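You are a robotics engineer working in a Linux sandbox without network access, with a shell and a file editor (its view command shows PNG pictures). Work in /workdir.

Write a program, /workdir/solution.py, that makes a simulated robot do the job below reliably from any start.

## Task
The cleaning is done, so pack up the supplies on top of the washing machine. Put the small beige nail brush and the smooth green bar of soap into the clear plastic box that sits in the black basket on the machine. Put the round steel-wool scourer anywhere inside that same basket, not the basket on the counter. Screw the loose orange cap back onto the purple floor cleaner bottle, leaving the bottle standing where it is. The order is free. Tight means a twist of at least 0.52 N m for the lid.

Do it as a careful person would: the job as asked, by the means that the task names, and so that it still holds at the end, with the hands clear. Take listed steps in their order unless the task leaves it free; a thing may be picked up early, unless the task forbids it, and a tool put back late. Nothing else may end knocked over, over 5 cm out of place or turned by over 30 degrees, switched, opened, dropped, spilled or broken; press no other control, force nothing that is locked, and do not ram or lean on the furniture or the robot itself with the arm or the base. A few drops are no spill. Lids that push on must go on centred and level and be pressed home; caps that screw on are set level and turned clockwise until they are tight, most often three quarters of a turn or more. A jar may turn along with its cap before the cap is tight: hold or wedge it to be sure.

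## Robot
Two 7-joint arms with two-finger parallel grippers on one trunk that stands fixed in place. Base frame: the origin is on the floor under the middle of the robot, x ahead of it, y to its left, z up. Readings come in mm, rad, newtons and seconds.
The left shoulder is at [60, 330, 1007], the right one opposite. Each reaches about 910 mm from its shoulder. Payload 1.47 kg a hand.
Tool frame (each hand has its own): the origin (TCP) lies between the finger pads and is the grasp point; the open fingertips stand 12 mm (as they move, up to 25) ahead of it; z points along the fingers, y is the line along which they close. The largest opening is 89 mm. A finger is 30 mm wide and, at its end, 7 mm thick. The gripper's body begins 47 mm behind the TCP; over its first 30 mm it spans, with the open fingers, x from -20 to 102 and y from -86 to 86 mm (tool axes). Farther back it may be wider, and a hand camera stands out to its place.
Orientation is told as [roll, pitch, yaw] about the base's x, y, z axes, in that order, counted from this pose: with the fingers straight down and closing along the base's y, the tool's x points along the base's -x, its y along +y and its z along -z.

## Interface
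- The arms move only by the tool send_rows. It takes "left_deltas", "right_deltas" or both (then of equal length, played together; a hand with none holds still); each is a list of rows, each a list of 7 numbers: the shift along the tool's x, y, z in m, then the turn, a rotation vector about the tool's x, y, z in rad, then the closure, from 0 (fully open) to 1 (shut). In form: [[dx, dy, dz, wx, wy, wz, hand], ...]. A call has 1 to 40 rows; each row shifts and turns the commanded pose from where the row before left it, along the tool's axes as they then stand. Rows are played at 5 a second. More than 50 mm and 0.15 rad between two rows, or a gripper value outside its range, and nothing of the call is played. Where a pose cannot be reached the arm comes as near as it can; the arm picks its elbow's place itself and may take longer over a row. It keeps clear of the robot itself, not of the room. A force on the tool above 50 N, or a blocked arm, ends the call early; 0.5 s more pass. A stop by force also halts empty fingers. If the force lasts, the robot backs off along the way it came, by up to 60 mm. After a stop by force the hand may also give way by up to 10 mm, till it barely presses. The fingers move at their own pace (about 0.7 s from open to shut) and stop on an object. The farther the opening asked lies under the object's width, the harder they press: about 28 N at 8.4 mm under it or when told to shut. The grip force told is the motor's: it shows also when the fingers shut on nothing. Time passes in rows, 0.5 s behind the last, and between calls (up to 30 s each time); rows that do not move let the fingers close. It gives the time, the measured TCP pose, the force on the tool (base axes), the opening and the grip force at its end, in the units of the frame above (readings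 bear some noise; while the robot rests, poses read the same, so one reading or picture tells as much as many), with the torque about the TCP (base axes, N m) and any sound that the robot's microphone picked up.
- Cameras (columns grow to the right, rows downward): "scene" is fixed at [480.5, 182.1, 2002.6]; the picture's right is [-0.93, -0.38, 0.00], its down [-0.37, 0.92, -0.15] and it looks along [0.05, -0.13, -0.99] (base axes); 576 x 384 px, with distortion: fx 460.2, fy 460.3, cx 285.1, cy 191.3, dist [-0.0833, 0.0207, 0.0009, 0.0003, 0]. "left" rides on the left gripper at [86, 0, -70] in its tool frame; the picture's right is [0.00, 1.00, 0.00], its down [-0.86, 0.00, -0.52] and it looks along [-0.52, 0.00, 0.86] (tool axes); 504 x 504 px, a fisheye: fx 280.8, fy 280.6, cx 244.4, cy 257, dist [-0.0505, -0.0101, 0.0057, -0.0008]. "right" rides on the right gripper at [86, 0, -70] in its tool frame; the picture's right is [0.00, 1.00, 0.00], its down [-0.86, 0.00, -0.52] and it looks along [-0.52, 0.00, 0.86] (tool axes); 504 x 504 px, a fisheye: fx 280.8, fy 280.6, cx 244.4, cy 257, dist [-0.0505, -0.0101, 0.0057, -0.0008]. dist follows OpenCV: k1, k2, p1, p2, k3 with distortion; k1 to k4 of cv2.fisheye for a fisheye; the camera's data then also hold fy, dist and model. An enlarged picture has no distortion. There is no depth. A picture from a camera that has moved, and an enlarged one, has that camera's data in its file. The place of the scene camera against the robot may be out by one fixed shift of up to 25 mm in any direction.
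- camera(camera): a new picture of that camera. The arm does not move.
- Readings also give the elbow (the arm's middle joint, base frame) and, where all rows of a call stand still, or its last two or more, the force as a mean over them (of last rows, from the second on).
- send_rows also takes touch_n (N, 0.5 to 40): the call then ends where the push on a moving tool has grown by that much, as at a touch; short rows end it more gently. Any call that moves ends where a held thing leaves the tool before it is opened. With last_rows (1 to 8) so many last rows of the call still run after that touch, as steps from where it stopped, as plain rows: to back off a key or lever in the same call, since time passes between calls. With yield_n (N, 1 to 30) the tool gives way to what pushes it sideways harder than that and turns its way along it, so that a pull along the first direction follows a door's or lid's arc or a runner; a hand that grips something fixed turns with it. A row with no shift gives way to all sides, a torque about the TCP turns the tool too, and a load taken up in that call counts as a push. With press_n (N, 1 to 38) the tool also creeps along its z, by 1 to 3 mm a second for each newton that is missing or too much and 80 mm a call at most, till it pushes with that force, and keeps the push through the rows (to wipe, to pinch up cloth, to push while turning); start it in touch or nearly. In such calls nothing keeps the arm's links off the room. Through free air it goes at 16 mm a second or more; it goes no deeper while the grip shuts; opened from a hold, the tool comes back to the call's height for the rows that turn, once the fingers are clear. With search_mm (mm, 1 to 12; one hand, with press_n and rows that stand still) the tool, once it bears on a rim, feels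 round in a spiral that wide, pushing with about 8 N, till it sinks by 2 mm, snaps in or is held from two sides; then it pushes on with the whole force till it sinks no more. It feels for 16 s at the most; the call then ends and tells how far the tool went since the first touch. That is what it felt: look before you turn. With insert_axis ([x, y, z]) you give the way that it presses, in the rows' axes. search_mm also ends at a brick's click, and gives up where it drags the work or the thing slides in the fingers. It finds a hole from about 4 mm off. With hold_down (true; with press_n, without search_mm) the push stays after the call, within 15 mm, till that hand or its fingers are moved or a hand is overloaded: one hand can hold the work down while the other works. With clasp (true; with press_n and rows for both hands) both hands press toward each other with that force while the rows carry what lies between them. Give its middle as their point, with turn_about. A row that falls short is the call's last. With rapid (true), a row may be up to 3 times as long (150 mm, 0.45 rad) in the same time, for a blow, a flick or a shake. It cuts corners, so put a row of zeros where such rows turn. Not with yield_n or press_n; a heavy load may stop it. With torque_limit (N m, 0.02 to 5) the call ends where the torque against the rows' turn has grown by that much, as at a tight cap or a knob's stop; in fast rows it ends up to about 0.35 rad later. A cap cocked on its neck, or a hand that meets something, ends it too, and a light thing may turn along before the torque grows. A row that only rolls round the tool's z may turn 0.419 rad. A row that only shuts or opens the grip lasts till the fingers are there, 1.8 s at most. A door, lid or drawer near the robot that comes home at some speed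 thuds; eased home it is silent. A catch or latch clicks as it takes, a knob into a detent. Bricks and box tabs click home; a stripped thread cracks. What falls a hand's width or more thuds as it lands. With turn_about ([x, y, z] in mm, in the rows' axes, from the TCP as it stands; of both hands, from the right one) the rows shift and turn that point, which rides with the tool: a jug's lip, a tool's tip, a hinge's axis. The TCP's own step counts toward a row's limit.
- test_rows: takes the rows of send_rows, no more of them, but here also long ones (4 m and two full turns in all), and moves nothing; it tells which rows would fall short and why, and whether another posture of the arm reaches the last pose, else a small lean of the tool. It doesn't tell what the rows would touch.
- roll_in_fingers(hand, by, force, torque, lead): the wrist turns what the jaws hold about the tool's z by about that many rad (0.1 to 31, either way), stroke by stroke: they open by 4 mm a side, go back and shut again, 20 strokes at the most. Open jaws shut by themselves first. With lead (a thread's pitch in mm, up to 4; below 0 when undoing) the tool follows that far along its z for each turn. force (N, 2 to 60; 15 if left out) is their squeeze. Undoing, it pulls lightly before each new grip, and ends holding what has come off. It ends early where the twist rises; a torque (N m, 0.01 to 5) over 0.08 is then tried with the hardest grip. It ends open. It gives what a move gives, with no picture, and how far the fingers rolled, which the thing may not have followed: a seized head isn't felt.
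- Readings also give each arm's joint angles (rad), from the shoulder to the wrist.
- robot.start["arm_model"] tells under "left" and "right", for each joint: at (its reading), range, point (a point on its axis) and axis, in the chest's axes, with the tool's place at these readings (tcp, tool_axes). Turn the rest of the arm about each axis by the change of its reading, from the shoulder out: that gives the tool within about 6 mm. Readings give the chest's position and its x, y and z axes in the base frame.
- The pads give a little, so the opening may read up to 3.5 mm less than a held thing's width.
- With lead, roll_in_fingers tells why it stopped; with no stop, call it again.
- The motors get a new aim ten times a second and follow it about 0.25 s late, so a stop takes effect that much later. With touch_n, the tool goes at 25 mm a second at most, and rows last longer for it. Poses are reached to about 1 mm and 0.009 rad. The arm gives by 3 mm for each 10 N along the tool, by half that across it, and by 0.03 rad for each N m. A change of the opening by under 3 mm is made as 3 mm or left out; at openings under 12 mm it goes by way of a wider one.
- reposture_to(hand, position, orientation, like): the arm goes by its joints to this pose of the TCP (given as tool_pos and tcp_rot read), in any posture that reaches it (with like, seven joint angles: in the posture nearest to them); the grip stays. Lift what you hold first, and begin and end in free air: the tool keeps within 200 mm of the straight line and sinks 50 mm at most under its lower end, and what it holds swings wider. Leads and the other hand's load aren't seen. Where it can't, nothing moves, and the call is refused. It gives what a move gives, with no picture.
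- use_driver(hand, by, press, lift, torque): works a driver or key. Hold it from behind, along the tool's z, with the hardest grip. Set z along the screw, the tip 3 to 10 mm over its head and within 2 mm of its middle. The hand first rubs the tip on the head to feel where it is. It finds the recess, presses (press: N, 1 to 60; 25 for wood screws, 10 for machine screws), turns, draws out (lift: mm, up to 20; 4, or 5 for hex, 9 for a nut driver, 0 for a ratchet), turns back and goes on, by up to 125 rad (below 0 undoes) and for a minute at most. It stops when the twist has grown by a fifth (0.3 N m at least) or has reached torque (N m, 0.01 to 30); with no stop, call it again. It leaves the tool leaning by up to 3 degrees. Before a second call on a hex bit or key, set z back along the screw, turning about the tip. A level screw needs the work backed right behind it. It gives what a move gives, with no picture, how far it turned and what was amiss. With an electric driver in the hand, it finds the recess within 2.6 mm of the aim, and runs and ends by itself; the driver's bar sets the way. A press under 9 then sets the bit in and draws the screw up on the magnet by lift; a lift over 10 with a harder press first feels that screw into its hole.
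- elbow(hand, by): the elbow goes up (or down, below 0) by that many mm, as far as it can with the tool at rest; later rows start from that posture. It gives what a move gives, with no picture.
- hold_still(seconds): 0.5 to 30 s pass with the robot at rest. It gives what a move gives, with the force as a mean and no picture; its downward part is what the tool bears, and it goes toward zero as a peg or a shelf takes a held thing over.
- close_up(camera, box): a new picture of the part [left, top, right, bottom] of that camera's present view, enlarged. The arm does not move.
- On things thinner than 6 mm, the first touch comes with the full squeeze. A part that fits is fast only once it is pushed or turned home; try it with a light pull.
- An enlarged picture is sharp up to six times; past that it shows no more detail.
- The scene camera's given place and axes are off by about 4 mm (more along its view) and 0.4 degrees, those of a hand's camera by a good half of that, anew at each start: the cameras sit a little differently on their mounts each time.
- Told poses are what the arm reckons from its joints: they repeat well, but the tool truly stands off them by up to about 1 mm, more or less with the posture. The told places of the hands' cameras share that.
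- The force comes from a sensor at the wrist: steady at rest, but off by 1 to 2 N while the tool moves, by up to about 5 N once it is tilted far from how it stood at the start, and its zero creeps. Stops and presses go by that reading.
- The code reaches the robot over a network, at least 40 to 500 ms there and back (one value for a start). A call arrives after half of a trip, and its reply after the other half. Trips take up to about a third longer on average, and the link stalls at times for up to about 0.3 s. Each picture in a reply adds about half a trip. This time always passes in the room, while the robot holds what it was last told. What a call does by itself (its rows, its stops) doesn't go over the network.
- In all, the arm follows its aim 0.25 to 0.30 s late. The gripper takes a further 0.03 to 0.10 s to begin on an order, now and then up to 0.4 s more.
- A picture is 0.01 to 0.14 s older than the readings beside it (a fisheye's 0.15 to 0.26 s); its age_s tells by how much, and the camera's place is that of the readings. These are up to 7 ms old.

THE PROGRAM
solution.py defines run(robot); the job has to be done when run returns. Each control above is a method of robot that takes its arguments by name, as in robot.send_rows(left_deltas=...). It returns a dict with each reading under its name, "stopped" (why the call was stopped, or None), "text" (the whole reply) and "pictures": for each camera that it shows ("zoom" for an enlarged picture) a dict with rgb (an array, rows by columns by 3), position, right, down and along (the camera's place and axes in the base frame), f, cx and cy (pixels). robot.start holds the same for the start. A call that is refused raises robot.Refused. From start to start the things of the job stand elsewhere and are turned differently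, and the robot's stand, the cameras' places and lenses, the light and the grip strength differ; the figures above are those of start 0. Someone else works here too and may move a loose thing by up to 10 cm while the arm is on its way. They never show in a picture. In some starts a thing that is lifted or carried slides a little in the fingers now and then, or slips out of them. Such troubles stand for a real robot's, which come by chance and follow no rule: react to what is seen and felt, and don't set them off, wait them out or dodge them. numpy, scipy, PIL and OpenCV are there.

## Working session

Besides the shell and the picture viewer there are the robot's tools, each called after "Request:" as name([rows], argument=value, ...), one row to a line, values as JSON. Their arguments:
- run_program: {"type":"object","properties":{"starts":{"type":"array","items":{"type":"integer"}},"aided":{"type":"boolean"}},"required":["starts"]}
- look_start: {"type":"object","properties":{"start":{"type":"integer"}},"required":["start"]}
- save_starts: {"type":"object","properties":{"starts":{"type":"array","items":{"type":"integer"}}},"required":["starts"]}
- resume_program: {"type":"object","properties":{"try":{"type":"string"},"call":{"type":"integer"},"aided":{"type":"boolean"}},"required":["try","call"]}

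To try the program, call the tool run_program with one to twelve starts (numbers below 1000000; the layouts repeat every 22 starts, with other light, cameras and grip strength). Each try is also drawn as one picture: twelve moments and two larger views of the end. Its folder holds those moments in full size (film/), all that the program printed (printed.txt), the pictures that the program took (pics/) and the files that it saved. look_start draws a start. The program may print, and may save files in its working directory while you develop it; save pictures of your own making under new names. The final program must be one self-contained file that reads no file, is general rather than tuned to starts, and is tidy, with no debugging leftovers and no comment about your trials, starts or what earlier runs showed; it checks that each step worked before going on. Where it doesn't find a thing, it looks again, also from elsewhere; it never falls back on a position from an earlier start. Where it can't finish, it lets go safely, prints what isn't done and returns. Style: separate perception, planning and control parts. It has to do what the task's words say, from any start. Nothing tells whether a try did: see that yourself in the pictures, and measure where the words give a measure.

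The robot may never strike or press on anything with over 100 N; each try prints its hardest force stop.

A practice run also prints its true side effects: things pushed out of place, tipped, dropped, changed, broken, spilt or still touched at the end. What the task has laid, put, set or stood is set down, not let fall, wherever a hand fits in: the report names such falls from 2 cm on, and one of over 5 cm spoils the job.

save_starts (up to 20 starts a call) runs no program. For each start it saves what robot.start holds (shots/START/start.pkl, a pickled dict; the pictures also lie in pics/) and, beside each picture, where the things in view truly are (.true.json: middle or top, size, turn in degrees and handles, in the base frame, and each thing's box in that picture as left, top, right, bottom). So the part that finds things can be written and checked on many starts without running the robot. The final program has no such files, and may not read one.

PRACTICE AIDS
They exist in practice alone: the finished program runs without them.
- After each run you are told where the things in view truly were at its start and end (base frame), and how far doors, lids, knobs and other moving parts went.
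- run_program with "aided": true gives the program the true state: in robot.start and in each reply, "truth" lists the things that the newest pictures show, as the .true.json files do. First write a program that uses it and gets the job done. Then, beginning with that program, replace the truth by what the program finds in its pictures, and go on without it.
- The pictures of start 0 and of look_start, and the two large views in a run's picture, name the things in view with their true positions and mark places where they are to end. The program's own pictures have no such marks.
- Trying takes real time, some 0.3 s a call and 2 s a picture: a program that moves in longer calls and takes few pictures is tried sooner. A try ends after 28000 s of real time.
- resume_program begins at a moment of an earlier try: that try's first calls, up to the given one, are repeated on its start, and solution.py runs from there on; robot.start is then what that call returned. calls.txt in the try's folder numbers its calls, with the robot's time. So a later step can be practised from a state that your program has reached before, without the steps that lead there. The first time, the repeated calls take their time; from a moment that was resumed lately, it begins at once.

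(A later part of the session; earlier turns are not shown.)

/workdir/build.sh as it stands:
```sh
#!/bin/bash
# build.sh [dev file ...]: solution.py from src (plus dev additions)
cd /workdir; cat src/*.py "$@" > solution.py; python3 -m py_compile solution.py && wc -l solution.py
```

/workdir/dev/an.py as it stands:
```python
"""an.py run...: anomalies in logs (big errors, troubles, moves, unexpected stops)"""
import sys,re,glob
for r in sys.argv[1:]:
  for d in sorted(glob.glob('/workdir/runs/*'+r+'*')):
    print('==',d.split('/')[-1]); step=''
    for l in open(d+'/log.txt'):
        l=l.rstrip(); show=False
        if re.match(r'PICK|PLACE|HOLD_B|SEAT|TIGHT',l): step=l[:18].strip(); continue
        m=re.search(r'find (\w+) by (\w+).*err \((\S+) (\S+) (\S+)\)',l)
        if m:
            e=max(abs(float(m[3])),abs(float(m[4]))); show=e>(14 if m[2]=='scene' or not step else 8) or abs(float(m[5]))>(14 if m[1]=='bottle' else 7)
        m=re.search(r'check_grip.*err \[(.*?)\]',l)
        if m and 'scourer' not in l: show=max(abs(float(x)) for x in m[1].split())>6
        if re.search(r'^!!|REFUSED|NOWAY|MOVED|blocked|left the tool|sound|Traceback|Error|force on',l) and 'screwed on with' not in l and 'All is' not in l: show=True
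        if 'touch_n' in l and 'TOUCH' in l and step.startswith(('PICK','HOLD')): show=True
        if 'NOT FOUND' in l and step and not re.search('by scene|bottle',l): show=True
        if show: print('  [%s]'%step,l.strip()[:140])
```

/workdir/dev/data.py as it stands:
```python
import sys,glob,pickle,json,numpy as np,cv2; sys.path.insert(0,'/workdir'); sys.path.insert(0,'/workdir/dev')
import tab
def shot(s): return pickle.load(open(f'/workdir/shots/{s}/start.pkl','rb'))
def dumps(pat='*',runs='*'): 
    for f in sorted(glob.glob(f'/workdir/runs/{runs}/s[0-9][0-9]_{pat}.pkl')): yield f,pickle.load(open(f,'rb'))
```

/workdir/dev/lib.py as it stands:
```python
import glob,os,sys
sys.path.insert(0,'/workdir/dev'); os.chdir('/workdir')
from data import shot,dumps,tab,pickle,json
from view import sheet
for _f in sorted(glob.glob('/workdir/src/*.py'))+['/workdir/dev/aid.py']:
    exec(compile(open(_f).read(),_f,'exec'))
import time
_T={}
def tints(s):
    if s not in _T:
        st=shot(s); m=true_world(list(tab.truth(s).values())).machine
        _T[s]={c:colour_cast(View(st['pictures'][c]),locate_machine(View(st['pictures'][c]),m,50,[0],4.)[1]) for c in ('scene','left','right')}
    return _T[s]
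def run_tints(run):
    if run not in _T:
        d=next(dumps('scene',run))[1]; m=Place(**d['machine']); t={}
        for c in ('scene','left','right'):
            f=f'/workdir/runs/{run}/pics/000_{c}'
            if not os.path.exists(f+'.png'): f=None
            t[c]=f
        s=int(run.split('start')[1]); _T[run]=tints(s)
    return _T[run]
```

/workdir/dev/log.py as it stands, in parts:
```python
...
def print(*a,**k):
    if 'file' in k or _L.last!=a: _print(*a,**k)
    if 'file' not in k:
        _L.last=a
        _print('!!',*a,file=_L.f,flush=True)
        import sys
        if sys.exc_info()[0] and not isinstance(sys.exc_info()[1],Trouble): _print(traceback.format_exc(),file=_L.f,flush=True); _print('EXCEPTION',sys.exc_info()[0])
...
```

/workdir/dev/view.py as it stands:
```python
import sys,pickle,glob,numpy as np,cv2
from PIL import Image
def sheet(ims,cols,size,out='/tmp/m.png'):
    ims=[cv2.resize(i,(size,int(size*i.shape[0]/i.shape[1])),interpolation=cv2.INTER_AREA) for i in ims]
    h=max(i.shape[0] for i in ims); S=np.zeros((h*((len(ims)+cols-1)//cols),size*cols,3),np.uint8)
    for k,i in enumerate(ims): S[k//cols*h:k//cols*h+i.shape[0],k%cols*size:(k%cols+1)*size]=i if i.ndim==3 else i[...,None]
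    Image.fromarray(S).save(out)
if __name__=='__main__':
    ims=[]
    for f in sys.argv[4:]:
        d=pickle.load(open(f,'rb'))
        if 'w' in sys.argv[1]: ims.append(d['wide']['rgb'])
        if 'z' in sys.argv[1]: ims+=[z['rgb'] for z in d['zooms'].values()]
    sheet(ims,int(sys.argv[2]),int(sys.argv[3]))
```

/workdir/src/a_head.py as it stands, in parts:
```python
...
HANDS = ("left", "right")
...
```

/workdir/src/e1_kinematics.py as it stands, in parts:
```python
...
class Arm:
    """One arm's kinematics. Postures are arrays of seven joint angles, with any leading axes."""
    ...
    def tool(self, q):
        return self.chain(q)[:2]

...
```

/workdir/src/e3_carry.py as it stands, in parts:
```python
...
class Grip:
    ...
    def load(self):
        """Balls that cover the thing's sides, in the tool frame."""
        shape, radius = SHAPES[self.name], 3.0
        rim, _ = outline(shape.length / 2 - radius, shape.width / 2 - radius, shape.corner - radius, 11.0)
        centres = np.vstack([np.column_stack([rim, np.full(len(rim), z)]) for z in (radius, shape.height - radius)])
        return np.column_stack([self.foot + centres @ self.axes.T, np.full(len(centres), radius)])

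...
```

Request:
run_program(starts=[139,141,142,143,144,145,146,147,148,149,150,151], aided=true)

```text
start 139: the program ran to its end; ended at 352 s after 227 calls; force stops 0; side effects: none; picture: runs/023_start139/film.png
truly, at the start (base frame, mm): nail brush middle [690.0, -210.0, 867.0], turned 90.0 degrees; clear box top [667.0, 106.0, 858.0], turned 139.0 degrees; bar of soap middle [439.0, -211.0, 868.0], turned 92.0 degrees; steel scourer middle [400.0, -31.0, 867.0], turned -40.0 degrees; spare basket middle [684.0, 122.0, 923.0], turned 138.0 degrees; cleaner bottle middle [406.0, 219.0, 974.0], turned 108.0 degrees; washer start button middle [407.0, -137.0, 850.0], slid to -0.0 (shut 0.0, open 2.0); washer power button middle [388.0, -102.0, 850.0], slid to -0.0 (shut 0.0, open 2.0)
truly, at the end (base frame, mm): nail brush middle [639.0, 130.0, 875.0], turned -176.0 degrees; clear box top [667.0, 107.0, 858.0], turned 139.0 degrees; bar of soap middle [696.0, 83.0, 873.0], turned 49.0 degrees; steel scourer middle [682.0, 88.0, 903.0], turned -7.0 degrees; spare basket middle [684.0, 124.0, 923.0], turned 139.0 degrees; cleaner bottle middle [405.0, 218.0, 974.0], turned 109.0 degrees; lid middle [405.0, 218.0, 1090.0], turned 142.0 degrees
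truly, parts that move: washer start button slides from 0 (shut) to 2 (open) mm: -0 at the start, -0 to -0 on the way, -0 at the end; washer power button slides from 0 (shut) to 2 (open) mm: -0 at the start, -0 to -0 on the way, -0 at the end; washing machine lid turns from 0 (shut) to 98 (open) degrees: -0 at the start, -0 to -0 on the way, -0 at the end; first louvre pane turns from 0 (shut) to 55 (open) degrees: 0 at the start, 0 to 0 on the way, 0 at the end; second louvre pane turns from 0 (shut) to 55 (open) degrees: 0 at the start, 0 to 0 on the way, 0 at the end; louvre lever turns from 0 (shut) to 55 (open) degrees: 0 at the start, 0 to 0 on the way, 0 at the end
The cap is screwed on with 0.78 N m.
Trouble: stopped in row 5 (left hand): the held thing left the tool; the commanded pose is now the measured one
Trouble: stopped (left hand): the held thing left the tool; the commanded pose is now the measured one
All is packed, and the cap is tight.
calls 227 time 351.7

start 141: the program ran to its end; ended at 328 s after 206 calls; force stops 0; side effects: none; picture: runs/023_start141/film.png
truly, at the start (base frame, mm): nail brush middle [790.0, -210.0, 867.0], turned 90.0 degrees; clear box top [807.0, 105.0, 858.0], turned -145.0 degrees; bar of soap middle [539.0, -212.0, 867.0], turned 92.0 degrees; steel scourer middle [501.0, -39.0, 867.0], turned -106.0 degrees; spare basket middle [795.0, 126.0, 923.0], turned -145.0 degrees; cleaner bottle middle [494.0, 190.0, 975.0], turned 0.0 degrees; checked cloth middle [593.0, -659.0, 933.0], its own corners [[598.0, -564.0, 861.0], [585.0, -758.0, 858.0], [611.0, -757.0, 894.0], [618.0, -554.0, 896.0]], 15% lying open; lid middle [500.0, 60.0, 862.0], turned 0.0 degrees
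truly, at the end (base frame, mm): nail brush middle [833.0, 123.0, 875.0], turned 139.0 degrees; bar of soap middle [770.0, 78.0, 873.0], turned 110.0 degrees; steel scourer middle [789.0, 94.0, 902.0], turned 148.0 degrees; spare basket middle [795.0, 126.0, 923.0], turned -145.0 degrees; cleaner bottle middle [496.0, 189.0, 974.0], turned 0.0 degrees; lid middle [496.0, 189.0, 1090.0], turned -166.0 degrees; first louvre pane middle [275.0, 588.0, 1424.0], turned to 0.0 degrees (shut 0.0, open 55.0); laundry soap block middle [422.0, 631.0, 1382.0], turned 3.0 degrees
truly, parts that move: washer power button slides from 0 (shut) to 2 (open) mm: -0 at the start, -0 to -0 on the way, -0 at the end; washer start button slides from 0 (shut) to 2 (open) mm: -0 at the start, -0 to -0 on the way, -0 at the end; washing machine lid turns from 0 (shut) to 98 (open) degrees: -0 at the start, -0 to -0 on the way, -0 at the end; washer water valve turns from 0 (shut) to 90 (open) degrees: -0 at the start, -0 to -0 on the way, -0 at the end; first louvre pane turns from 0 (shut) to 55 (open) degrees: 0 at the start, 0 to 0 on the way, 0 at the end
The cap is screwed on with 0.87 N m.
All is packed, and the cap is tight.
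calls 206 time 328.3

start 142: the program ran to its end; ended at 263 s after 159 calls; force stops 0; side effects: none; picture: runs/023_start142/film.png
truly, at the start (base frame, mm): nail brush middle [690.0, -160.0, 867.0], turned 90.0 degrees; clear box top [680.0, 279.0, 858.0], turned 102.0 degrees; bar of soap middle [439.0, -161.0, 867.0], turned 92.0 degrees; steel scourer middle [400.0, -29.0, 869.0], turned 154.0 degrees; spare basket middle [704.0, 282.0, 923.0], turned 102.0 degrees; cleaner bottle middle [394.0, 241.0, 975.0], turned 0.0 degrees; lid middle [400.0, 110.0, 862.0], turned 0.0 degrees; checked cloth middle [493.0, -609.0, 933.0], its own corners [[498.0, -514.0, 861.0], [485.0, -708.0, 858.0], [511.0, -707.0, 894.0], [518.0, -504.0, 896.0]], 15% lying open
truly, at the end (base frame, mm): nail brush middle [676.0, 319.0, 875.0], turned -128.0 degrees; clear box top [680.0, 279.0, 858.0], turned 102.0 degrees; bar of soap middle [687.0, 242.0, 873.0], turned 12.0 degrees; steel scourer middle [687.0, 258.0, 904.0], turned 110.0 degrees; spare basket middle [704.0, 282.0, 923.0], turned 102.0 degrees; cleaner bottle middle [396.0, 241.0, 974.0], turned 3.0 degrees; lid middle [396.0, 241.0, 1090.0], turned 88.0 degrees
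truly, parts that move: washer power button slides from 0 (shut) to 2 (open) mm: -0 at the start, -0 to -0 on the way, -0 at the end; washer start button slides from 0 (shut) to 2 (open) mm: -0 at the start, -0 to -0 on the way, -0 at the end; washing machine lid turns from 0 (shut) to 98 (open) degrees: -0 at the start, -0 to -0 on the way, -0 at the end
The cap is screwed on with 0.80 N m.
All is packed, and the cap is tight.
calls 155 time 263.1

start 143: the program ran to its end; ended at 266 s after 160 calls; force stops 0; side effects: none; picture: runs/023_start143/film.png
truly, at the start (base frame, mm): nail brush middle [690.0, -210.0, 867.0], turned 90.0 degrees; clear box top [835.0, 210.0, 858.0], turned -96.0 degrees; bar of soap middle [439.0, -211.0, 868.0], turned 92.0 degrees; steel scourer middle [383.0, -28.0, 867.0], turned 84.0 degrees; spare basket middle [810.0, 215.0, 923.0], turned -96.0 degrees; cleaner bottle middle [394.0, 190.0, 975.0], turned 0.0 degrees; washer power button middle [388.0, -102.0, 850.0], slid to -0.0 (shut 0.0, open 2.0); washer start button middle [407.0, -137.0, 850.0], slid to -0.0 (shut 0.0, open 2.0); lid middle [400.0, 60.0, 862.0], turned 0.0 degrees
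truly, at the end (base frame, mm): nail brush middle [831.0, 181.0, 875.0], turned 173.0 degrees; clear box top [835.0, 210.0, 858.0], turned -96.0 degrees; bar of soap middle [837.0, 250.0, 873.0], turned 173.0 degrees; steel scourer middle [840.0, 232.0, 902.0], turned -84.0 degrees; spare basket middle [810.0, 215.0, 923.0], turned -96.0 degrees; cleaner bottle middle [395.0, 189.0, 974.0], turned 6.0 degrees; lid middle [395.0, 189.0, 1090.0], turned 179.0 degrees
truly, parts that move: washer power button slides from 0 (shut) to 2 (open) mm: -0 at the start, -0 to -0 on the way, -0 at the end; washer start button slides from 0 (shut) to 2 (open) mm: -0 at the start, -0 to -0 on the way, -0 at the end; washing machine lid turns from 0 (shut) to 98 (open) degrees: -0 at the start, -0 to -0 on the way, -0 at the end; washer water valve turns from 0 (shut) to 90 (open) degrees: -0 at the start, -0 to -0 on the way, -0 at the end; first louvre pane turns from 0 (shut) to 55 (open) degrees: 0 at the start, 0 to 0 on the way, 0 at the end
The cap is screwed on with 0.79 N m.
All is packed, and the cap is tight.
calls 160 time 266.1

start 144: the program ran to its end; ended at 295 s after 189 calls; force stops 0; side effects: none; picture: runs/023_start144/film.png
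truly, at the start (base frame, mm): nail brush middle [740.0, -160.0, 867.0], turned 90.0 degrees; clear box top [759.0, 187.0, 858.0], turned 18.0 degrees; bar of soap middle [489.0, -161.0, 867.0], turned 92.0 degrees; steel scourer middle [452.0, 13.0, 867.0], turned 109.0 degrees; spare basket middle [765.0, 164.0, 923.0], turned 18.0 degrees; cleaner bottle middle [444.0, 209.0, 975.0], turned -3.0 degrees; lid middle [450.0, 110.0, 862.0], turned 0.0 degrees
truly, at the end (base frame, mm): nail brush middle [798.0, 198.0, 875.0], turned 147.0 degrees; bar of soap middle [722.0, 175.0, 873.0], turned 109.0 degrees; steel scourer middle [741.0, 179.0, 904.0], turned -93.0 degrees; spare basket middle [765.0, 164.0, 923.0], turned 18.0 degrees; cleaner bottle middle [445.0, 210.0, 974.0], turned -2.0 degrees; lid middle [445.0, 210.0, 1090.0], turned -96.0 degrees; first louvre pane middle [225.0, 638.0, 1424.0], turned to 0.0 degrees (shut 0.0, open 55.0); laundry soap block middle [372.0, 681.0, 1382.0], turned 3.0 degrees; second louvre pane middle [225.0, 638.0, 1492.0], turned to 0.0 degrees (shut 0.0, open 55.0); louvre lever middle [216.0, 637.0, 1559.0], turned to 0.0 degrees (shut 0.0, open 55.0)
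truly, parts that move: washer power button slides from 0 (shut) to 2 (open) mm: -0 at the start, -0 to -0 on the way, -0 at the end; washer start button slides from 0 (shut) to 2 (open) mm: -0 at the start, -0 to -0 on the way, -0 at the end; washing machine lid turns from 0 (shut) to 98 (open) degrees: -0 at the start, -0 to -0 on the way, -0 at the end; first louvre pane turns from 0 (shut) to 55 (open) degrees: 0 at the start, 0 to 0 on the way, 0 at the end; second louvre pane turns from 0 (shut) to 55 (open) degrees: 0 at the start, 0 to 0 on the way, 0 at the end; louvre lever turns from 0 (shut) to 55 (open) degrees: 0 at the start, 0 to 0 on the way, 0 at the end
The cap is screwed on with 0.90 N m.
All is packed, and the cap is tight.
calls 189 time 295.2

start 145: the program ran to its end; ended at 267 s after 161 calls; force stops 0; side effects: none; picture: runs/023_start145/film.png
truly, at the start (base frame, mm): nail brush middle [690.0, -210.0, 867.0], turned 90.0 degrees; clear box top [739.0, 241.0, 858.0], turned 108.0 degrees; bar of soap middle [439.0, -211.0, 867.0], turned 92.0 degrees; steel scourer middle [410.0, -33.0, 867.0], turned 0.0 degrees; spare basket middle [762.0, 247.0, 923.0], turned 108.0 degrees; cleaner bottle middle [394.0, 190.0, 975.0], turned 0.0 degrees; checked cloth middle [493.0, -659.0, 933.0], its own corners [[498.0, -564.0, 861.0], [485.0, -758.0, 858.0], [511.0, -757.0, 894.0], [518.0, -554.0, 896.0]], 15% lying open; first louvre pane middle [175.0, 588.0, 1424.0], turned to 0.0 degrees (shut 0.0, open 55.0)
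truly, at the end (base frame, mm): nail brush middle [747.0, 203.0, 875.0], turned 153.0 degrees; bar of soap middle [733.0, 282.0, 873.0], turned -132.0 degrees; steel scourer middle [737.0, 261.0, 903.0], turned -153.0 degrees; spare basket middle [762.0, 247.0, 923.0], turned 108.0 degrees; cleaner bottle middle [394.0, 192.0, 974.0], turned 6.0 degrees; lid middle [394.0, 192.0, 1090.0], turned 102.0 degrees; laundry soap block middle [322.0, 631.0, 1382.0], turned 3.0 degrees; first louvre pane middle [175.0, 588.0, 1424.0], turned to 0.0 degrees (shut 0.0, open 55.0); second louvre pane middle [175.0, 588.0, 1492.0], turned to 0.0 degrees (shut 0.0, open 55.0)
truly, parts that move: first louvre pane turns from 0 (shut) to 55 (open) degrees: 0 at the start, 0 to 0 on the way, 0 at the end; washer power button slides from 0 (shut) to 2 (open) mm: -0 at the start, -0 to -0 on the way, -0 at the end; washer start button slides from 0 (shut) to 2 (open) mm: -0 at the start, -0 to -0 on the way, -0 at the end; washing machine lid turns from 0 (shut) to 98 (open) degrees: -0 at the start, -0 to -0 on the way, -0 at the end; second louvre pane turns from 0 (shut) to 55 (open) degrees: 0 at the start, 0 to 0 on the way, 0 at the end
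The cap is screwed on with 0.81 N m.
All is packed, and the cap is tight.
calls 161 time 267.3

start 146: the program ran to its end; ended at 283 s after 160 calls; force stops 0; side effects: none; picture: runs/023_start146/film.png
truly, at the start (base frame, mm): nail brush middle [690.0, -210.0, 867.0], turned 90.0 degrees; clear box top [615.0, 129.0, 858.0], turned 86.0 degrees; bar of soap middle [439.0, -212.0, 867.0], turned 92.0 degrees; steel scourer middle [401.0, -54.0, 867.0], turned -119.0 degrees; spare basket middle [639.0, 125.0, 923.0], turned 86.0 degrees; cleaner bottle middle [394.0, 190.0, 975.0], turned 0.0 degrees; lid middle [400.0, 60.0, 862.0], turned 0.0 degrees; washer power button middle [388.0, -102.0, 850.0], slid to -0.0 (shut 0.0, open 2.0); washer start button middle [407.0, -137.0, 850.0], slid to -0.0 (shut 0.0, open 2.0)
truly, at the end (base frame, mm): nail brush middle [620.0, 164.0, 875.0], turned -139.0 degrees; bar of soap middle [613.0, 92.0, 873.0], turned -3.0 degrees; steel scourer middle [618.0, 107.0, 907.0], turned -32.0 degrees; spare basket middle [639.0, 125.0, 923.0], turned 86.0 degrees; cleaner bottle middle [396.0, 188.0, 974.0], turned 3.0 degrees; lid middle [396.0, 188.0, 1090.0], turned 175.0 degrees
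truly, parts that move: washer power button slides from 0 (shut) to 2 (open) mm: -0 at the start, -0 to -0 on the way, -0 at the end; washer start button slides from 0 (shut) to 2 (open) mm: -0 at the start, -0 to -0 on the way, -0 at the end; washing machine lid turns from 0 (shut) to 98 (open) degrees: -0 at the start, -0 to -0 on the way, -0 at the end; first louvre pane turns from 0 (shut) to 55 (open) degrees: 0 at the start, 0 to 0 on the way, 0 at the end; washer water valve turns from 0 (shut) to 90 (open) degrees: -0 at the start, -0 to -0 on the way, -0 at the end
The cap is screwed on with 0.78 N m.
All is packed, and the cap is tight.
calls 160 time 283.2

start 147: the program ran to its end; ended at 250 s after 171 calls; force stops 0; side effects: none; picture: runs/023_start147/film.png
truly, at the start (base frame, mm): nail brush middle [690.0, -210.0, 867.0], turned 90.0 degrees; clear box top [695.0, 133.0, 858.0], turned 63.0 degrees; bar of soap middle [439.0, -211.0, 868.0], turned 92.0 degrees; steel scourer middle [412.0, -87.0, 869.0], turned 8.0 degrees; spare basket middle [716.0, 121.0, 923.0], turned 63.0 degrees; cleaner bottle middle [411.0, 195.0, 974.0], turned -79.0 degrees; lid middle [400.0, 60.0, 862.0], turned 0.0 degrees
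truly, at the end (base frame, mm): nail brush middle [684.0, 99.0, 875.0], turned -148.0 degrees; clear box top [696.0, 133.0, 858.0], turned 63.0 degrees; bar of soap middle [718.0, 167.0, 873.0], turned -178.0 degrees; steel scourer middle [706.0, 156.0, 907.0], turned 78.0 degrees; spare basket middle [716.0, 121.0, 923.0], turned 63.0 degrees; cleaner bottle middle [411.0, 195.0, 974.0], turned -79.0 degrees; lid middle [411.0, 195.0, 1090.0], turned 174.0 degrees
truly, parts that move: washer power button slides from 0 (shut) to 2 (open) mm: -0 at the start, -0 to -0 on the way, -0 at the end; washer start button slides from 0 (shut) to 2 (open) mm: -0 at the start, -0 to -0 on the way, -0 at the end; washing machine lid turns from 0 (shut) to 98 (open) degrees: -0 at the start, -0 to -0 on the way, -0 at the end; first louvre pane turns from 0 (shut) to 55 (open) degrees: 0 at the start, 0 to 0 on the way, 0 at the end; second louvre pane turns from 0 (shut) to 55 (open) degrees: 0 at the start, 0 to 0 on the way, 0 at the end; louvre lever turns from 0 (shut) to 55 (open) degrees: 0 at the start, 0 to 0 on the way, 0 at the end
The cap is screwed on with 0.81 N m.
All is packed, and the cap is tight.
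calls 171 time 250.3

start 148: the program ran to its end; ended at 285 s after 166 calls; force stops 0; side effects: none; picture: runs/023_start148/film.png
truly, at the start (base frame, mm): nail brush middle [740.0, -210.0, 867.0], turned 90.0 degrees; clear box top [760.0, 127.0, 858.0], turned -47.0 degrees; bar of soap middle [489.0, -212.0, 867.0], turned 92.0 degrees; steel scourer middle [450.0, -72.0, 869.0], turned -81.0 degrees; spare basket middle [741.0, 112.0, 923.0], turned -47.0 degrees; cleaner bottle middle [444.0, 190.0, 975.0], turned 0.0 degrees; lid middle [450.0, 60.0, 862.0], turned 0.0 degrees; spare checked cloth middle [646.0, 37.0, 933.0], its own corners [[571.0, 109.0, 861.0], [709.0, -36.0, 859.0], [728.0, -22.0, 894.0], [594.0, 130.0, 895.0]], 17% lying open; washer power button middle [438.0, -102.0, 850.0], slid to -0.0 (shut 0.0, open 2.0); washer start button middle [457.0, -137.0, 850.0], slid to -0.0 (shut 0.0, open 2.0)
truly, at the end (base frame, mm): nail brush middle [782.0, 102.0, 875.0], turned -165.0 degrees; bar of soap middle [736.0, 154.0, 873.0], turned -137.0 degrees; steel scourer middle [748.0, 142.0, 903.0], turned -57.0 degrees; spare basket middle [741.0, 112.0, 923.0], turned -47.0 degrees; cleaner bottle middle [444.0, 187.0, 974.0], turned 4.0 degrees; lid middle [444.0, 187.0, 1090.0], turned 162.0 degrees; first louvre pane middle [225.0, 588.0, 1424.0], turned to 0.0 degrees (shut 0.0, open 55.0)
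truly, parts that move: washer power button slides from 0 (shut) to 2 (open) mm: -0 at the start, -0 to -0 on the way, -0 at the end; washer start button slides from 0 (shut) to 2 (open) mm: -0 at the start, -0 to -0 on the way, -0 at the end; washing machine lid turns from 0 (shut) to 98 (open) degrees: -0 at the start, -0 to -0 on the way, -0 at the end; washer water valve turns from 0 (shut) to 90 (open) degrees: -0 at the start, -0 to -0 on the way, -0 at the end; first louvre pane turns from 0 (shut) to 55 (open) degrees: 0 at the start, 0 to 0 on the way, 0 at the end
The cap is screwed on with 0.75 N m.
All is packed, and the cap is tight.
calls 166 time 285.2

start 149: the program ran to its end; ended at 253 s after 166 calls; force stops 0; side effects: none; picture: runs/023_start149/film.png
truly, at the start (base frame, mm): nail brush middle [740.0, -210.0, 867.0], turned 90.0 degrees; clear box top [759.0, 124.0, 858.0], turned -26.0 degrees; bar of soap middle [489.0, -211.0, 868.0], turned 92.0 degrees; steel scourer middle [452.0, -70.0, 869.0], turned 171.0 degrees; spare basket middle [746.0, 103.0, 923.0], turned -26.0 degrees; cleaner bottle middle [451.0, 159.0, 974.0], turned 120.0 degrees; old coir scourer middle [125.0, 534.0, 1364.0]
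truly, at the end (base frame, mm): nail brush middle [731.0, 139.0, 875.0], turned -130.0 degrees; clear box top [757.0, 126.0, 858.0], turned -26.0 degrees; bar of soap middle [797.0, 103.0, 873.0], turned -147.0 degrees; steel scourer middle [784.0, 114.0, 903.0], turned -169.0 degrees; spare basket middle [746.0, 103.0, 923.0], turned -26.0 degrees; cleaner bottle middle [449.0, 161.0, 974.0], turned 112.0 degrees; lid middle [449.0, 161.0, 1090.0], turned 124.0 degrees; old coir scourer middle [125.0, 534.0, 1364.0]; first louvre pane middle [225.0, 588.0, 1424.0], turned to 0.0 degrees (shut 0.0, open 55.0); laundry soap block middle [372.0, 631.0, 1382.0], turned 3.0 degrees; second louvre pane middle [225.0, 588.0, 1492.0], turned to 0.0 degrees (shut 0.0, open 55.0); louvre lever middle [216.0, 587.0, 1559.0], turned to 0.0 degrees (shut 0.0, open 55.0)
truly, parts that move: washer power button slides from 0 (shut) to 2 (open) mm: -0 at the start, -0 to -0 on the way, -0 at the end; washer start button slides from 0 (shut) to 2 (open) mm: -0 at the start, -0 to -0 on the way, -0 at the end; washing machine lid turns from 0 (shut) to 98 (open) degrees: -0 at the start, -0 to -0 on the way, -0 at the end; first louvre pane turns from 0 (shut) to 55 (open) degrees: 0 at the start, 0 to 0 on the way, 0 at the end; second louvre pane turns from 0 (shut) to 55 (open) degrees: 0 at the start, 0 to 0 on the way, 0 at the end; louvre lever turns from 0 (shut) to 55 (open) degrees: 0 at the start, 0 to 0 on the way, 0 at the end; fourth louvre pane turns from 0 (shut) to 55 (open) degrees: 0 at the start, 0 to 0 on the way, 0 at the end; glass spray trigger turns from 0 (shut) to 20 (open) degrees: -0 at the start, -0 to -0 on the way, -0 at the end
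The cap is screwed on with 0.86 N m.
All is packed, and the cap is tight.
calls 166 time 253.0

start 150: the program ran to its end; ended at 358 s after 259 calls; force stops 0; side effects: none; picture: runs/023_start150/film.png
truly, at the start (base frame, mm): nail brush middle [790.0, -160.0, 867.0], turned 90.0 degrees; clear box top [790.0, 186.0, 858.0], turned 47.0 degrees; bar of soap middle [539.0, -161.0, 868.0], turned 92.0 degrees; steel scourer middle [504.0, -11.0, 867.0], turned 104.0 degrees; spare basket middle [806.0, 168.0, 923.0], turned 47.0 degrees; cleaner bottle middle [512.0, 271.0, 974.0], turned -94.0 degrees; checked cloth middle [593.0, -609.0, 933.0], its own corners [[598.0, -514.0, 861.0], [585.0, -708.0, 858.0], [611.0, -707.0, 894.0], [618.0, -504.0, 896.0]], 15% lying open; lid middle [500.0, 110.0, 862.0], turned 0.0 degrees; cleaning basket middle [715.0, -620.0, 923.0], turned -90.0 degrees
truly, at the end (base frame, mm): nail brush middle [765.0, 158.0, 875.0], turned -1.0 degrees; clear box top [790.0, 184.0, 858.0], turned 47.0 degrees; bar of soap middle [821.0, 218.0, 873.0], turned 165.0 degrees; steel scourer middle [814.0, 203.0, 903.0], turned -2.0 degrees; spare basket middle [806.0, 168.0, 923.0], turned 47.0 degrees; cleaner bottle middle [512.0, 272.0, 974.0], turned -95.0 degrees; lid middle [512.0, 272.0, 1090.0], turned -141.0 degrees; first louvre pane middle [275.0, 638.0, 1424.0], turned to 0.0 degrees (shut 0.0, open 55.0); second louvre pane middle [275.0, 638.0, 1492.0], turned to 0.0 degrees (shut 0.0, open 55.0); laundry soap block middle [422.0, 681.0, 1382.0], turned 3.0 degrees
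truly, parts that move: washer power button slides from 0 (shut) to 2 (open) mm: -0 at the start, -0 to -0 on the way, -0 at the end; washer start button slides from 0 (shut) to 2 (open) mm: -0 at the start, -0 to -0 on the way, -0 at the end; washing machine lid turns from 0 (shut) to 98 (open) degrees: -0 at the start, -0 to -0 on the way, -0 at the end; first louvre pane turns from 0 (shut) to 55 (open) degrees: 0 at the start, 0 to 0 on the way, 0 at the end; second louvre pane turns from 0 (shut) to 55 (open) degrees: 0 at the start, 0 to 0 on the way, 0 at the end; louvre lever turns from 0 (shut) to 55 (open) degrees: 0 at the start, 0 to 0 on the way, 0 at the end
The cap is screwed on with 0.83 N m.
Trouble: stopped in row 6 (left hand): the held thing left the tool; the commanded pose is now the measured one
Trouble: the brush is no longer there
Trouble: the left arm finds no way
Trouble: stopped in row 7 (right hand): the held thing left the tool; the commanded pose is now the measured one
All is packed, and the cap is tight.
calls 258 time 357.8

start 151: the program ran to its end; ended at 318 s after 187 calls; force stops 0; side effects: none; picture: runs/023_start151/film.png
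truly, at the start (base frame, mm): nail brush middle [740.0, -210.0, 867.0], turned 90.0 degrees; clear box top [773.0, 97.0, 858.0], turned -10.0 degrees; bar of soap middle [489.0, -212.0, 867.0], turned 92.0 degrees; steel scourer middle [456.0, -50.0, 867.0], turned -140.0 degrees; spare basket middle [767.0, 74.0, 923.0], turned -10.0 degrees; cleaner bottle middle [444.0, 190.0, 975.0], turned 0.0 degrees; washer power button middle [438.0, -102.0, 850.0], slid to -0.0 (shut 0.0, open 2.0); washer start button middle [457.0, -137.0, 850.0], slid to -0.0 (shut 0.0, open 2.0); lid middle [450.0, 60.0, 862.0], turned 0.0 degrees
truly, at the end (base frame, mm): nail brush middle [739.0, 99.0, 875.0], turned 125.0 degrees; clear box top [772.0, 96.0, 858.0], turned -10.0 degrees; bar of soap middle [814.0, 89.0, 873.0], turned 111.0 degrees; steel scourer middle [798.0, 96.0, 904.0], turned 77.0 degrees; spare basket middle [767.0, 74.0, 923.0], turned -10.0 degrees; cleaner bottle middle [444.0, 190.0, 974.0], turned 0.0 degrees; lid middle [444.0, 190.0, 1090.0], turned -109.0 degrees; first louvre pane middle [225.0, 588.0, 1424.0], turned to 0.0 degrees (shut 0.0, open 55.0); second louvre pane middle [225.0, 588.0, 1492.0], turned to 0.0 degrees (shut 0.0, open 55.0)
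truly, parts that move: washer power button slides from 0 (shut) to 2 (open) mm: -0 at the start, -0 to -0 on the way, -0 at the end; washer start button slides from 0 (shut) to 2 (open) mm: -0 at the start, -0 to -0 on the way, -0 at the end; washing machine lid turns from 0 (shut) to 98 (open) degrees: -0 at the start, -0 to -0 on the way, -0 at the end; washer water valve turns from 0 (shut) to 90 (open) degrees: -0 at the start, -0 to -0 on the way, -0 at the end; first louvre pane turns from 0 (shut) to 55 (open) degrees: 0 at the start, 0 to 0 on the way, 0 at the end; second louvre pane turns from 0 (shut) to 55 (open) degrees: 0 at the start, 0 to 0 on the way, 0 at the end
The cap is screwed on with 0.78 N m.
All is packed, and the cap is tight.
calls 186 time 317.8
```

```bash
cd /workdir && ./build.sh >/dev/null && cp solution.py keep/v023.py && ./build.sh dev/log.py >/dev/null; python3 dev/an.py 023 | cut -c1-170 | grep -v "find bottle"
```

```text
== 023_start139
  [PLACE left] check_grip soap change [-2.3  0.   5.2] 2.6 shift -1.1 err [-6.5  0.5  6.7] tilt 11
  [PLACE left] check_grip soap change [0. 0. 0.] 0.0 shift -0.6 err [-6.5  0.4  6.5] tilt 4
  [PICK left brush -3] ** MOVED brush [ 690. -210.  867.] [ 682. -210.  867.] 90.0 89.0 0
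  [PICK left brush -3] #123 t186 send_r l  [ 675.  -198.5  932.7] w 24.1 0.0 F [-0.3, -0.1, -0.5] -0.01 stopped in row 5 (left hand): the held thing left the tool
  [PICK left brush -3] !! Trouble: stopped in row 5 (left hand): the held thing left the tool; the commanded pose is now the measured one
  [PICK left brush -2] ** MOVED brush [ 687. -216.  867.] [ 680. -216.  867.] 90.0 89.0 0
  [PLACE left] #141 t209 repost l  [ 679.7 -119.8 1247.3] w 24.1 0.0 F [0.2, -0.2, -0.3] -0.09 stopped (left hand): the held thing left the tool
  [PLACE left] !! Trouble: stopped (left hand): the held thing left the tool; the commanded pose is now the measured one
  [PLACE right] check_grip brush change [-8.6 -0.   9.8] 0.7 shift 1.9 err [-10.3   0.3   7.7] tilt 179
  [PLACE right] check_grip brush change [0. 0. 0.] 0.0 shift 1.6 err [-11.1   0.1   7.8] tilt 179
  [PLACE left] check_grip brush change [-8.9  0.  18.5] -1.0 shift -1.5 err [-3.5  0.2 17.6] tilt 173
  [PLACE left] check_grip brush change [0. 0. 0.] 0.0 shift -1.1 err [-3.7  0.7 17.6] tilt 173
  [PLACE left] check_grip brush change [0. 0. 0.] 0.0 shift -1.5 err [-3.8 -0.  17.7] tilt 173
== 023_start141
== 023_start142
  [HOLD_BOTTLE left] REFUSED reposture_to it found no way there; nothing moved right [0.69, -0.44, 0.61, 1.32, -0.63, 1.56, -1.08]
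  [HOLD_BOTTLE left] REFUSED reposture_to it found no way there; nothing moved right [0.69, -0.44, 0.61, 1.32, -0.63, 1.56, -1.08]
  [HOLD_BOTTLE left] REFUSED reposture_to it found no way there; nothing moved right [1.36, -0.17, 0.34, 1.45, -0.77, 1.66, -1.57]
  [HOLD_BOTTLE left] REFUSED reposture_to it found no way there; nothing moved right [1.36, -0.17, 0.34, 1.45, -0.77, 1.66, -1.57]
== 023_start143
  [PICK left brush -3] ** MOVED brush [ 690. -210.  867.] [ 683. -210.  867.] 90.0 89.0 1
== 023_start144
== 023_start145
  [PICK left brush -3] ** MOVED brush [ 690. -210.  867.] [ 684. -211.  867.] 90.0 89.0 0
== 023_start146
== 023_start147
  [PICK left scourer] ** MOVED scourer [412. -87. 869.] [399. -59. 868.] 8.0 1.0 0
== 023_start148
== 023_start149
== 023_start150
  [PICK left soap -10] #98 t127 send_r l  [ 541.3 -161.5  930.2] w 44.6 0.0 F [-0.2, 0.0, 0.8] -0.01 stopped in row 6 (left hand): the held thing left the tool
  [PICK left soap -10] !! Trouble: stopped in row 6 (left hand): the held thing left the tool; the commanded pose is now the measured one
  [PICK left brush -1] ** MOVED brush [639. -95. 871.] [680. -25. 867.] 121.0 111.0 0
  [PICK left brush -1] ** MOVED brush [680. -25. 867.] [687.  -9. 867.] 111.0 111.0 0
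  [PICK left brush -1] find brush by left #165 NOT FOUND
  [PICK left brush -1] !! Trouble: the brush is no longer there
  [PICK left brush -1] find brush by left #172 NOT FOUND
  [PICK left brush -1] NOWAY left 0
  [PICK left brush -1] !! Trouble: the left arm finds no way
  [PICK right brush -] #198 t262 send_r r  [671.  -30.7 953.9] w 24.1 0.1 F [0.2, -0.1, 0.2] 0.04 stopped in row 7 (right hand): the held thing left the tool
  [PICK right brush -] !! Trouble: stopped in row 7 (right hand): the held thing left the tool; the commanded pose is now the measured one
  [PICK left brush -1] ** MOVED brush [684. -30. 867.] [675. -32. 867.] 101.0 101.0 0
  [PLACE left] REFUSED reposture_to it found no way there; nothing moved left [0.2, 0.61, 0.01, 1.0, -0.13, 1.08, -0.01]
== 023_start151
  [PLACE left] REFUSED reposture_to it found no way there; nothing moved left [0.41, 0.64, 0.02, 0.98, -0.47, 1.08, 1.22]
```

```bash
cd /workdir && awk '/#150 /{f=1} /#199 /{f=0} f' runs/023_start150/log.txt | cut -c1-130 | grep -v "^REST"; grep -n "#15[0-9]" runs/023_start150/log.txt | head -3 | cut -c1-100
```

```text
  #150 t198 send_r r {'touch_n': 3} [641.4 -98.4 895.9] w 37.3 28.3 F [0.1, 0.3, 0.7] -0.01 stopped in row 17 (right hand): TOUCH
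  #151 t199 send_r r  [641.6 -98.6 896. ] w 40.9 0.0 F [-0.2, 0.0, 0.5] 0.0 
  #152 t201 send_r r  [640.3 -96.7 990.2] w 40.9 0.1 F [0.3, -0.4, 0.2] 0.0 
SEEK ['brush'] ['right', 'scene']
    fit_thing 0.92 (642 -99) 
    find brush by right #154 (642 -99 -59) err (3 -4 -0) tilt 8 z 871 
    plan_grip brush left -10 
  #155 t205 repost r  [ 474.  -171.7 1269. ] w 40.9 0.0 F [-0.2, 0.3, -0.1] -0.01 
  #156 t208 repost r  [ 194.9 -563.9 1289.5] w 40.9 0.1 F [-0.1, 0.1, 0.5] 0.01 
PICK left brush -10
  #157 t210 repost l  [619.7 -82.3 992.3] w 62.7 0.0 F [-0.5, -0.1, 0.2] 0.01 
    fit_thing 0.76 (642 -99) 
    find brush by left #159 (642 -99 -60) err (3 -4 -1) tilt 8 z 871 
  ** MOVED brush [639. -95. 871.] [680. -25. 867.] 121.0 111.0 0
  #160 t212 send_r l  [640.7 -96.  938.1] w 62.7 0.0 F [-0.5, -0.1, 0.3] 0.01 
  ** MOVED brush [680. -25. 867.] [687.  -9. 867.] 111.0 111.0 0
    fit_thing 0.13 (676 -65) 
    fit_thing 0.12 (674 -69) 
    fit_thing 0.06 (695 -91) 
    fit_thing 0.17 (641 -99) 
    find brush by left #165 NOT FOUND 
!! Trouble: the brush is no longer there
RECOVER
  #166 t214 hold_s r  [ 195.3 -563.8 1289.8] w 40.9 0.1 F [0.1, 0.0, 0.0] 0.0 
  #167 t216 send_r l  [640.7 -95.9 938. ] w 62.7 0.1 F [-0.5, -0.1, 0.3] 0.0 
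  #168 t217 send_r l  [620.3 -82.1 991.7] w 62.7 0.0 F [-0.5, -0.4, 0.5] 0.01 
    find box by scene #169 (792 184 47) err (2 0 -0) tilt None z 858 
    find bottle by scene #170 (514 273 78) err (2 1 -7) tilt 0 z 974 
SEEK ['brush']
    fit_thing 0.30 (704 -14) 
    find brush by left #172 NOT FOUND 
    fit_thing 0.54 (682 -16) 
    find brush by right #173 (682 -16 111) err (-5 -7 0) tilt 0 z 867 
    fit_thing 0.68 (688 -12) 
    find brush by scene #175 (682 -16 111) err (-5 -7 0) tilt 0 z 867 
    plan_grip brush left -10 1.7s
PICK left brush -10
  #176 t222 send_r l  [620.3 -82.1 991.7] w 43.9 0.1 F [-0.7, -0.3, 0.5] 0.02 
  #177 t226 repost l  [ 649.1  -10.9 1070.3] w 43.6 0.0 F [-1.3, 0.2, 0.1] -0.07 
    fit_thing 0.83 (684 -5) 
    find brush by left #179 (684 -5 111) err (-3 4 -0) tilt 0 z 867 
  #180 t228 send_r l  [ 649.1  -11.  1070.4] w 43.6 0.0 F [-1.3, 0.1, 0.1] -0.07 
  #181 t228 send_r l  [ 649.1  -11.  1070.4] w 43.6 0.1 F [-1.3, 0.2, 0.2] -0.07 
  NOWAY left 0
!! Trouble: the left arm finds no way
RECOVER
  #182 t230 hold_s r  [ 195.3 -563.8 1289.8] w 40.9 0.1 F [0.0, -0.4, 0.4] 0.0 
    find box by scene #183 (792 184 47) err (2 0 -0) tilt None z 858 
    find bottle by scene #184 (514 273 78) err (2 1 -7) tilt 0 z 974 
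    plan_grip brush left None 1.4s
    plan_grip brush right None 2.8s
    plan_grip brush right -40 3.4s
  #185 t242 repost l  [ 329.9  329.7 1289.9] w 43.9 0.2 F [-0.2, 0.1, 0.1] 0.0 
PICK right brush -40
  #186 t245 repost r  [ 423.3 -370.6 1273.6] w 40.9 0.1 F [0.2, 0.0, 0.4] 0.01 
  #187 t247 repost r  [ 421.6  -43.4 1284.7] w 40.9 0.1 F [-0.1, -0.3, 0.5] -0.02 
  #188 t251 repost r  [635.3 -42.5 995.2] w 40.9 0.0 F [-0.1, 0.0, 0.5] 0.0 
    fit_thing 0.80 (687 -11) 
    find brush by right #190 (687 -11 112) err (0 -2 1) tilt 0 z 867 
  #191 t252 send_r r  [635.4 -42.6 995.1] w 64.0 0.0 F [-0.3, -0.2, 0.5] -0.02 
  #192 t254 send_r r  [684.2 -26.7 939.9] w 64.0 0.1 F [-0.1, 0.1, 0.8] 0.0 
    fit_thing 0.98 (688 -11) 
    find brush by right #194 (688 -11 111) err (1 -2 0) tilt 0 z 867 
  #195 t255 send_r r  [683.9 -26.7 939.7] w 64.0 0.0 F [0.0, 0.3, 0.7] 0.0 
  #196 t258 send_r r {'touch_n': 3} [683.7 -26.8 890. ] w 64.0 0.1 F [0.1, 0.0, 0.6] 0.02 
  #197 t260 send_r r  [683.9 -26.9 890.5] w 37.6 27.3 F [0.5, 0.3, 1.6] 0.04 
  #198 t262 send_r r  [671.  -30.7 953.9] w 24.1 0.1 F [0.2, -0.1, 0.2] 0.04 stopped in row 7 (right hand): the held thing left th
!! Trouble: stopped in row 7 (right hand): the held thing left the tool; the commanded pose is now the measured one
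RECOVER
186:  #150 t198 send_r r {'touch_n': 3} [641.4 -98.4 895.9] w 37.3 28.3 F [0.1, 0.3, 0.7] -0.01 stop
187:  #151 t199 send_r r  [641.6 -98.6 896. ] w 40.9 0.0 F [-0.2, 0.0, 0.5] 0.0 
188:  #152 t201 send_r r  [640.3 -96.7 990.2] w 40.9 0.1 F [0.3, -0.4, 0.2] 0.0 
```

```bash
cd /workdir/dev && export OMP_NUM_THREADS=1 && cat > hi.py <<'E'
"""hi.py pattern: heights of loaded repostures"""
from lib import *
st=shot(0); arms={h:Arm(st,h) for h in HANDS}; H=[]
for d in sorted(glob.glob('/workdir/runs/'+sys.argv[1]+'*')):
    M=pickle.load(open(d+'/moves.pkl','rb')); S={}; row=[]; cur=[]
    for m in M:
        if m['c']=='reposture_to':
            h=m['k']['hand']
            if S.get(h+'_finger_force',0)>3 and h+'_joint angles' in S:
                z=arms[h].tool(np.linspace(S[h+'_joint angles'],m['st'][h+'_joint angles'],12))[0][:,2]; cur.append((z.max(),m['st']['time_s']-S['time_s'],z[0],z[-1]))
        elif cur: row.append('%.0f/%d/%.0fs'%(max(c[0] for c in cur),len(cur),sum(c[1] for c in cur))); H.append((max(c[0] for c in cur),sum(c[1] for c in cur),max(cur[0][2],cur[-1][3]))); cur=[]
        S.update(m['st'])
    if len(sys.argv)>2: print(d[-3:],*row)
H=np.array(H); print(len(H),np.percentile(H[:,0],(10,50,75,90,100)),np.percentile(H[:,1],(10,50,90)),np.percentile(H[:,0]-H[:,2],(10,50,90)))
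E
python3 hi.py 023 v; cat fake.py | head -70
```

```text
139 1191/2/4s 1131/2/4s 1248/1/2s 1122/2/4s 1122/2/5s 1085/1/2s 1133/2/4s
141 1277/2/8s 1063/2/3s 1082/1/2s 993/1/2s 1076/2/4s 1092/2/6s
142 1238/2/7s 1138/2/5s 1180/2/7s 1092/2/4s
143 1246/2/6s 1072/2/4s 1176/2/4s 1092/2/6s
144 1253/2/9s 1066/2/3s 992/1/2s 1101/2/3s 1093/2/5s
145 1247/2/6s 1085/2/4s 1062/1/2s 1156/2/4s 1089/2/7s
146 1242/2/6s 1088/2/5s 1197/2/5s 1097/2/4s
147 1248/2/6s 1250/2/3s 1061/1/2s 1284/2/5s 1090/2/4s
148 1261/2/7s 1181/2/5s 1122/2/5s 1073/1/2s 1110/2/4s
149 1245/3/6s 1171/2/4s 1064/1/2s 1145/2/5s 1135/2/3s
150 1179/2/8s 1179/2/4s 1062/1/2s 993/1/1s 1158/2/6s 1093/3/6s
151 1244/2/8s 1111/2/4s 991/1/2s 1100/2/4s 1067/1/2s 1068/1/2s 1213/3/8s
63 [1062.56 1121.71 1186.   1247.92 1284.3 ] [1.9 4.2 6.9] [  0.    33.26 110.2 ]
"""Kinematic stand-in for the robot with perfect sight: tests planning and job logic offline.  fake.py [-v] starts"""
import sys; sys.path.insert(0,'/workdir/dev')
from lib import *
import copy
class Fake:
    class Refused(Exception): pass
    def __init__(s,n):
        s.start=shot(n); s.W=true_world(list(tab.truth(n).values()))
        s.arms={h:Arm(s.start,h) for h in HANDS}; s.q={h:np.array(s.start[h+'_joint angles']) for h in HANDS}; s.w=dict.fromkeys(HANDS,88.8); s.held={}; s.t=0; s.screw=0; s.tq=dict.fromkeys(HANDS,0); s.on=None; s.sq={}; s.min=(99,''); s.log=[]
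    def reply(s,**k):
        s.t+=1; r=dict(stopped=None,text='',time_s=s.t,pictures={})
        for h in HANDS:
            p,R=s.arms[h].tool(s.q[h]); r.update({h+'_tool_pos':list(p),h+'_tcp_rot':roll_pitch_yaw(R),h+'_joint angles':list(s.q[h]),h+'_gripper_width':s.w[h],h+'_wrist_force':[0,0,0],h+'_ft_torque':[0,0,s.tq[h]],h+'_finger_force':25*(h in s.sq)})
        r.update(k); return r
    def reposture_to(s,hand,position,orientation,like):
        s.q[hand]=np.array(like); s.log.append(hand[0]); return s.reply()
    def send_rows(s,left_deltas=None,right_deltas=None,**o):
        h,rows=('left',left_deltas) if left_deltas else ('right',right_deltas); a=s.arms[h]; p,R=a.tool(s.q[h]); stop=None
        for r in rows:
            assert np.linalg.norm(r[:3])<=.05 and np.linalg.norm(r[3:6])<=.15
            p=p+R@np.array(r[:3])*1000; R=R@Rotation.from_rotvec(r[3:6]).as_matrix(); q,ok=a.follow(s.q[h][None],p[None],R[None],6); s.q[h]=q[0]
            if not ok[0] or np.any(np.abs(q[0,6])>3.0): print('FAKE: unreachable row',h,p)
            w=88.8*(1-r[6])
            if h in s.sq and w>s.w[h]+1:
                n=s.sq.pop(h); s.tq[h]=0
                if h in s.held:
                    g=s.held.pop(h); f,A=g.thing_pose(p,R)
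                    if f[2]>1050: s.on=f
                    else: s.W.things[n]=place_of(f,A,TOP_Z if f[2]<854 else BOX_FLOOR_Z if f[2]<870 else 890.)
            if h not in s.sq:
                s.w[h]=w
                for n,t in list(s.W.things.items()):
                    if w<SHAPES[n].width-(20 if n=='scourer' else 0) and np.linalg.norm(t.point(0,0,t.z+15)-p)<45 and h not in s.sq:
                        A=turn(Z,np.arctan2(R[1,1],R[0,1])-np.pi/2+np.pi*0); g=JOB.hands.intended
                        s.w[h]=SHAPES[n].width-(25 if n=='scourer' else 0); s.sq[h]=n; s.held[h]=g; del s.W.things[n]
                if h not in s.sq and w<60 and np.linalg.norm(s.W.bottle.xy-p[:2])<50 and p[2]<1030 and abs(R[2,2])<.8 and 'cap' not in s.W.things: s.w[h]=60; s.sq[h]='bottle'
                if h not in s.sq and w<39 and s.on is not None and np.linalg.norm(s.on-p)<45: s.w[h]=39; s.sq[h]='neck'
            if s.sq.get(h)=='neck':
                s.screw+=r[5]; s.tq[h]=s.tq[h]+2*r[5] if s.screw>4.2 else .04
                if s.tq[h]>o.get('torque_limit',9): stop='torque'; break
            if h in s.held and o.get('touch_n'):
                f,_=s.held[h].thing_pose(p,R); n=s.held[h].name
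                floor=1081 if f[2]>1050 else TOP_Z if not s.W.in_basket(f[:2]) else 888 if n=='scourer' else 858
                if f[2]<=floor+1: stop='touch'; break
        return s.reply(stopped=stop)
    def hold_still(s,seconds): return s.reply()
def _cal(e): return e.body.robot.W.machine
def _find(e,c,n,b=0):
    W=e.body.robot.W
    if n=='box': e.world.box,e.world.basket=W.box,W.basket
    elif n=='bottle': e.world.bottle=W.bottle
    elif n in W.things: e.world.things[n]=W.things[n]
    else: return 0
    return 2
Eyes.calibrate=_cal; Eyes.find=_find; Camera.look=lambda c:None; Eyes.check_bottle=lambda e:None; Eyes.check_grip=lambda e,h,g:g
Eyes.aim_cap=lambda e,h,g:e.world.bottle.xy; Eyes.cap_on_neck=lambda e,h:None if e.body.robot.on is None else e.world.bottle
Camera.__init__=lambda c,b,n:None
_pick=Hands.pick
def pick(s,h,g):
    s.intended=g; s.body.robot.log.append(' %s:%s%.0f '%(g.name,h[0],np.degrees(np.arcsin(g.axes[2,0])))); return _pick(s,h,g)
Hands.pick=pick
if __name__=='__main__':
    for n in map(int,sys.argv[1:]):
        f=Fake(n); t=time.time(); JOB=Job(f); left=JOB.work(); print('=====',n,'LEFT',left,'cpu %.0f calls %d'%(time.time()-t,f.t),''.join(f.log),flush=True)
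```

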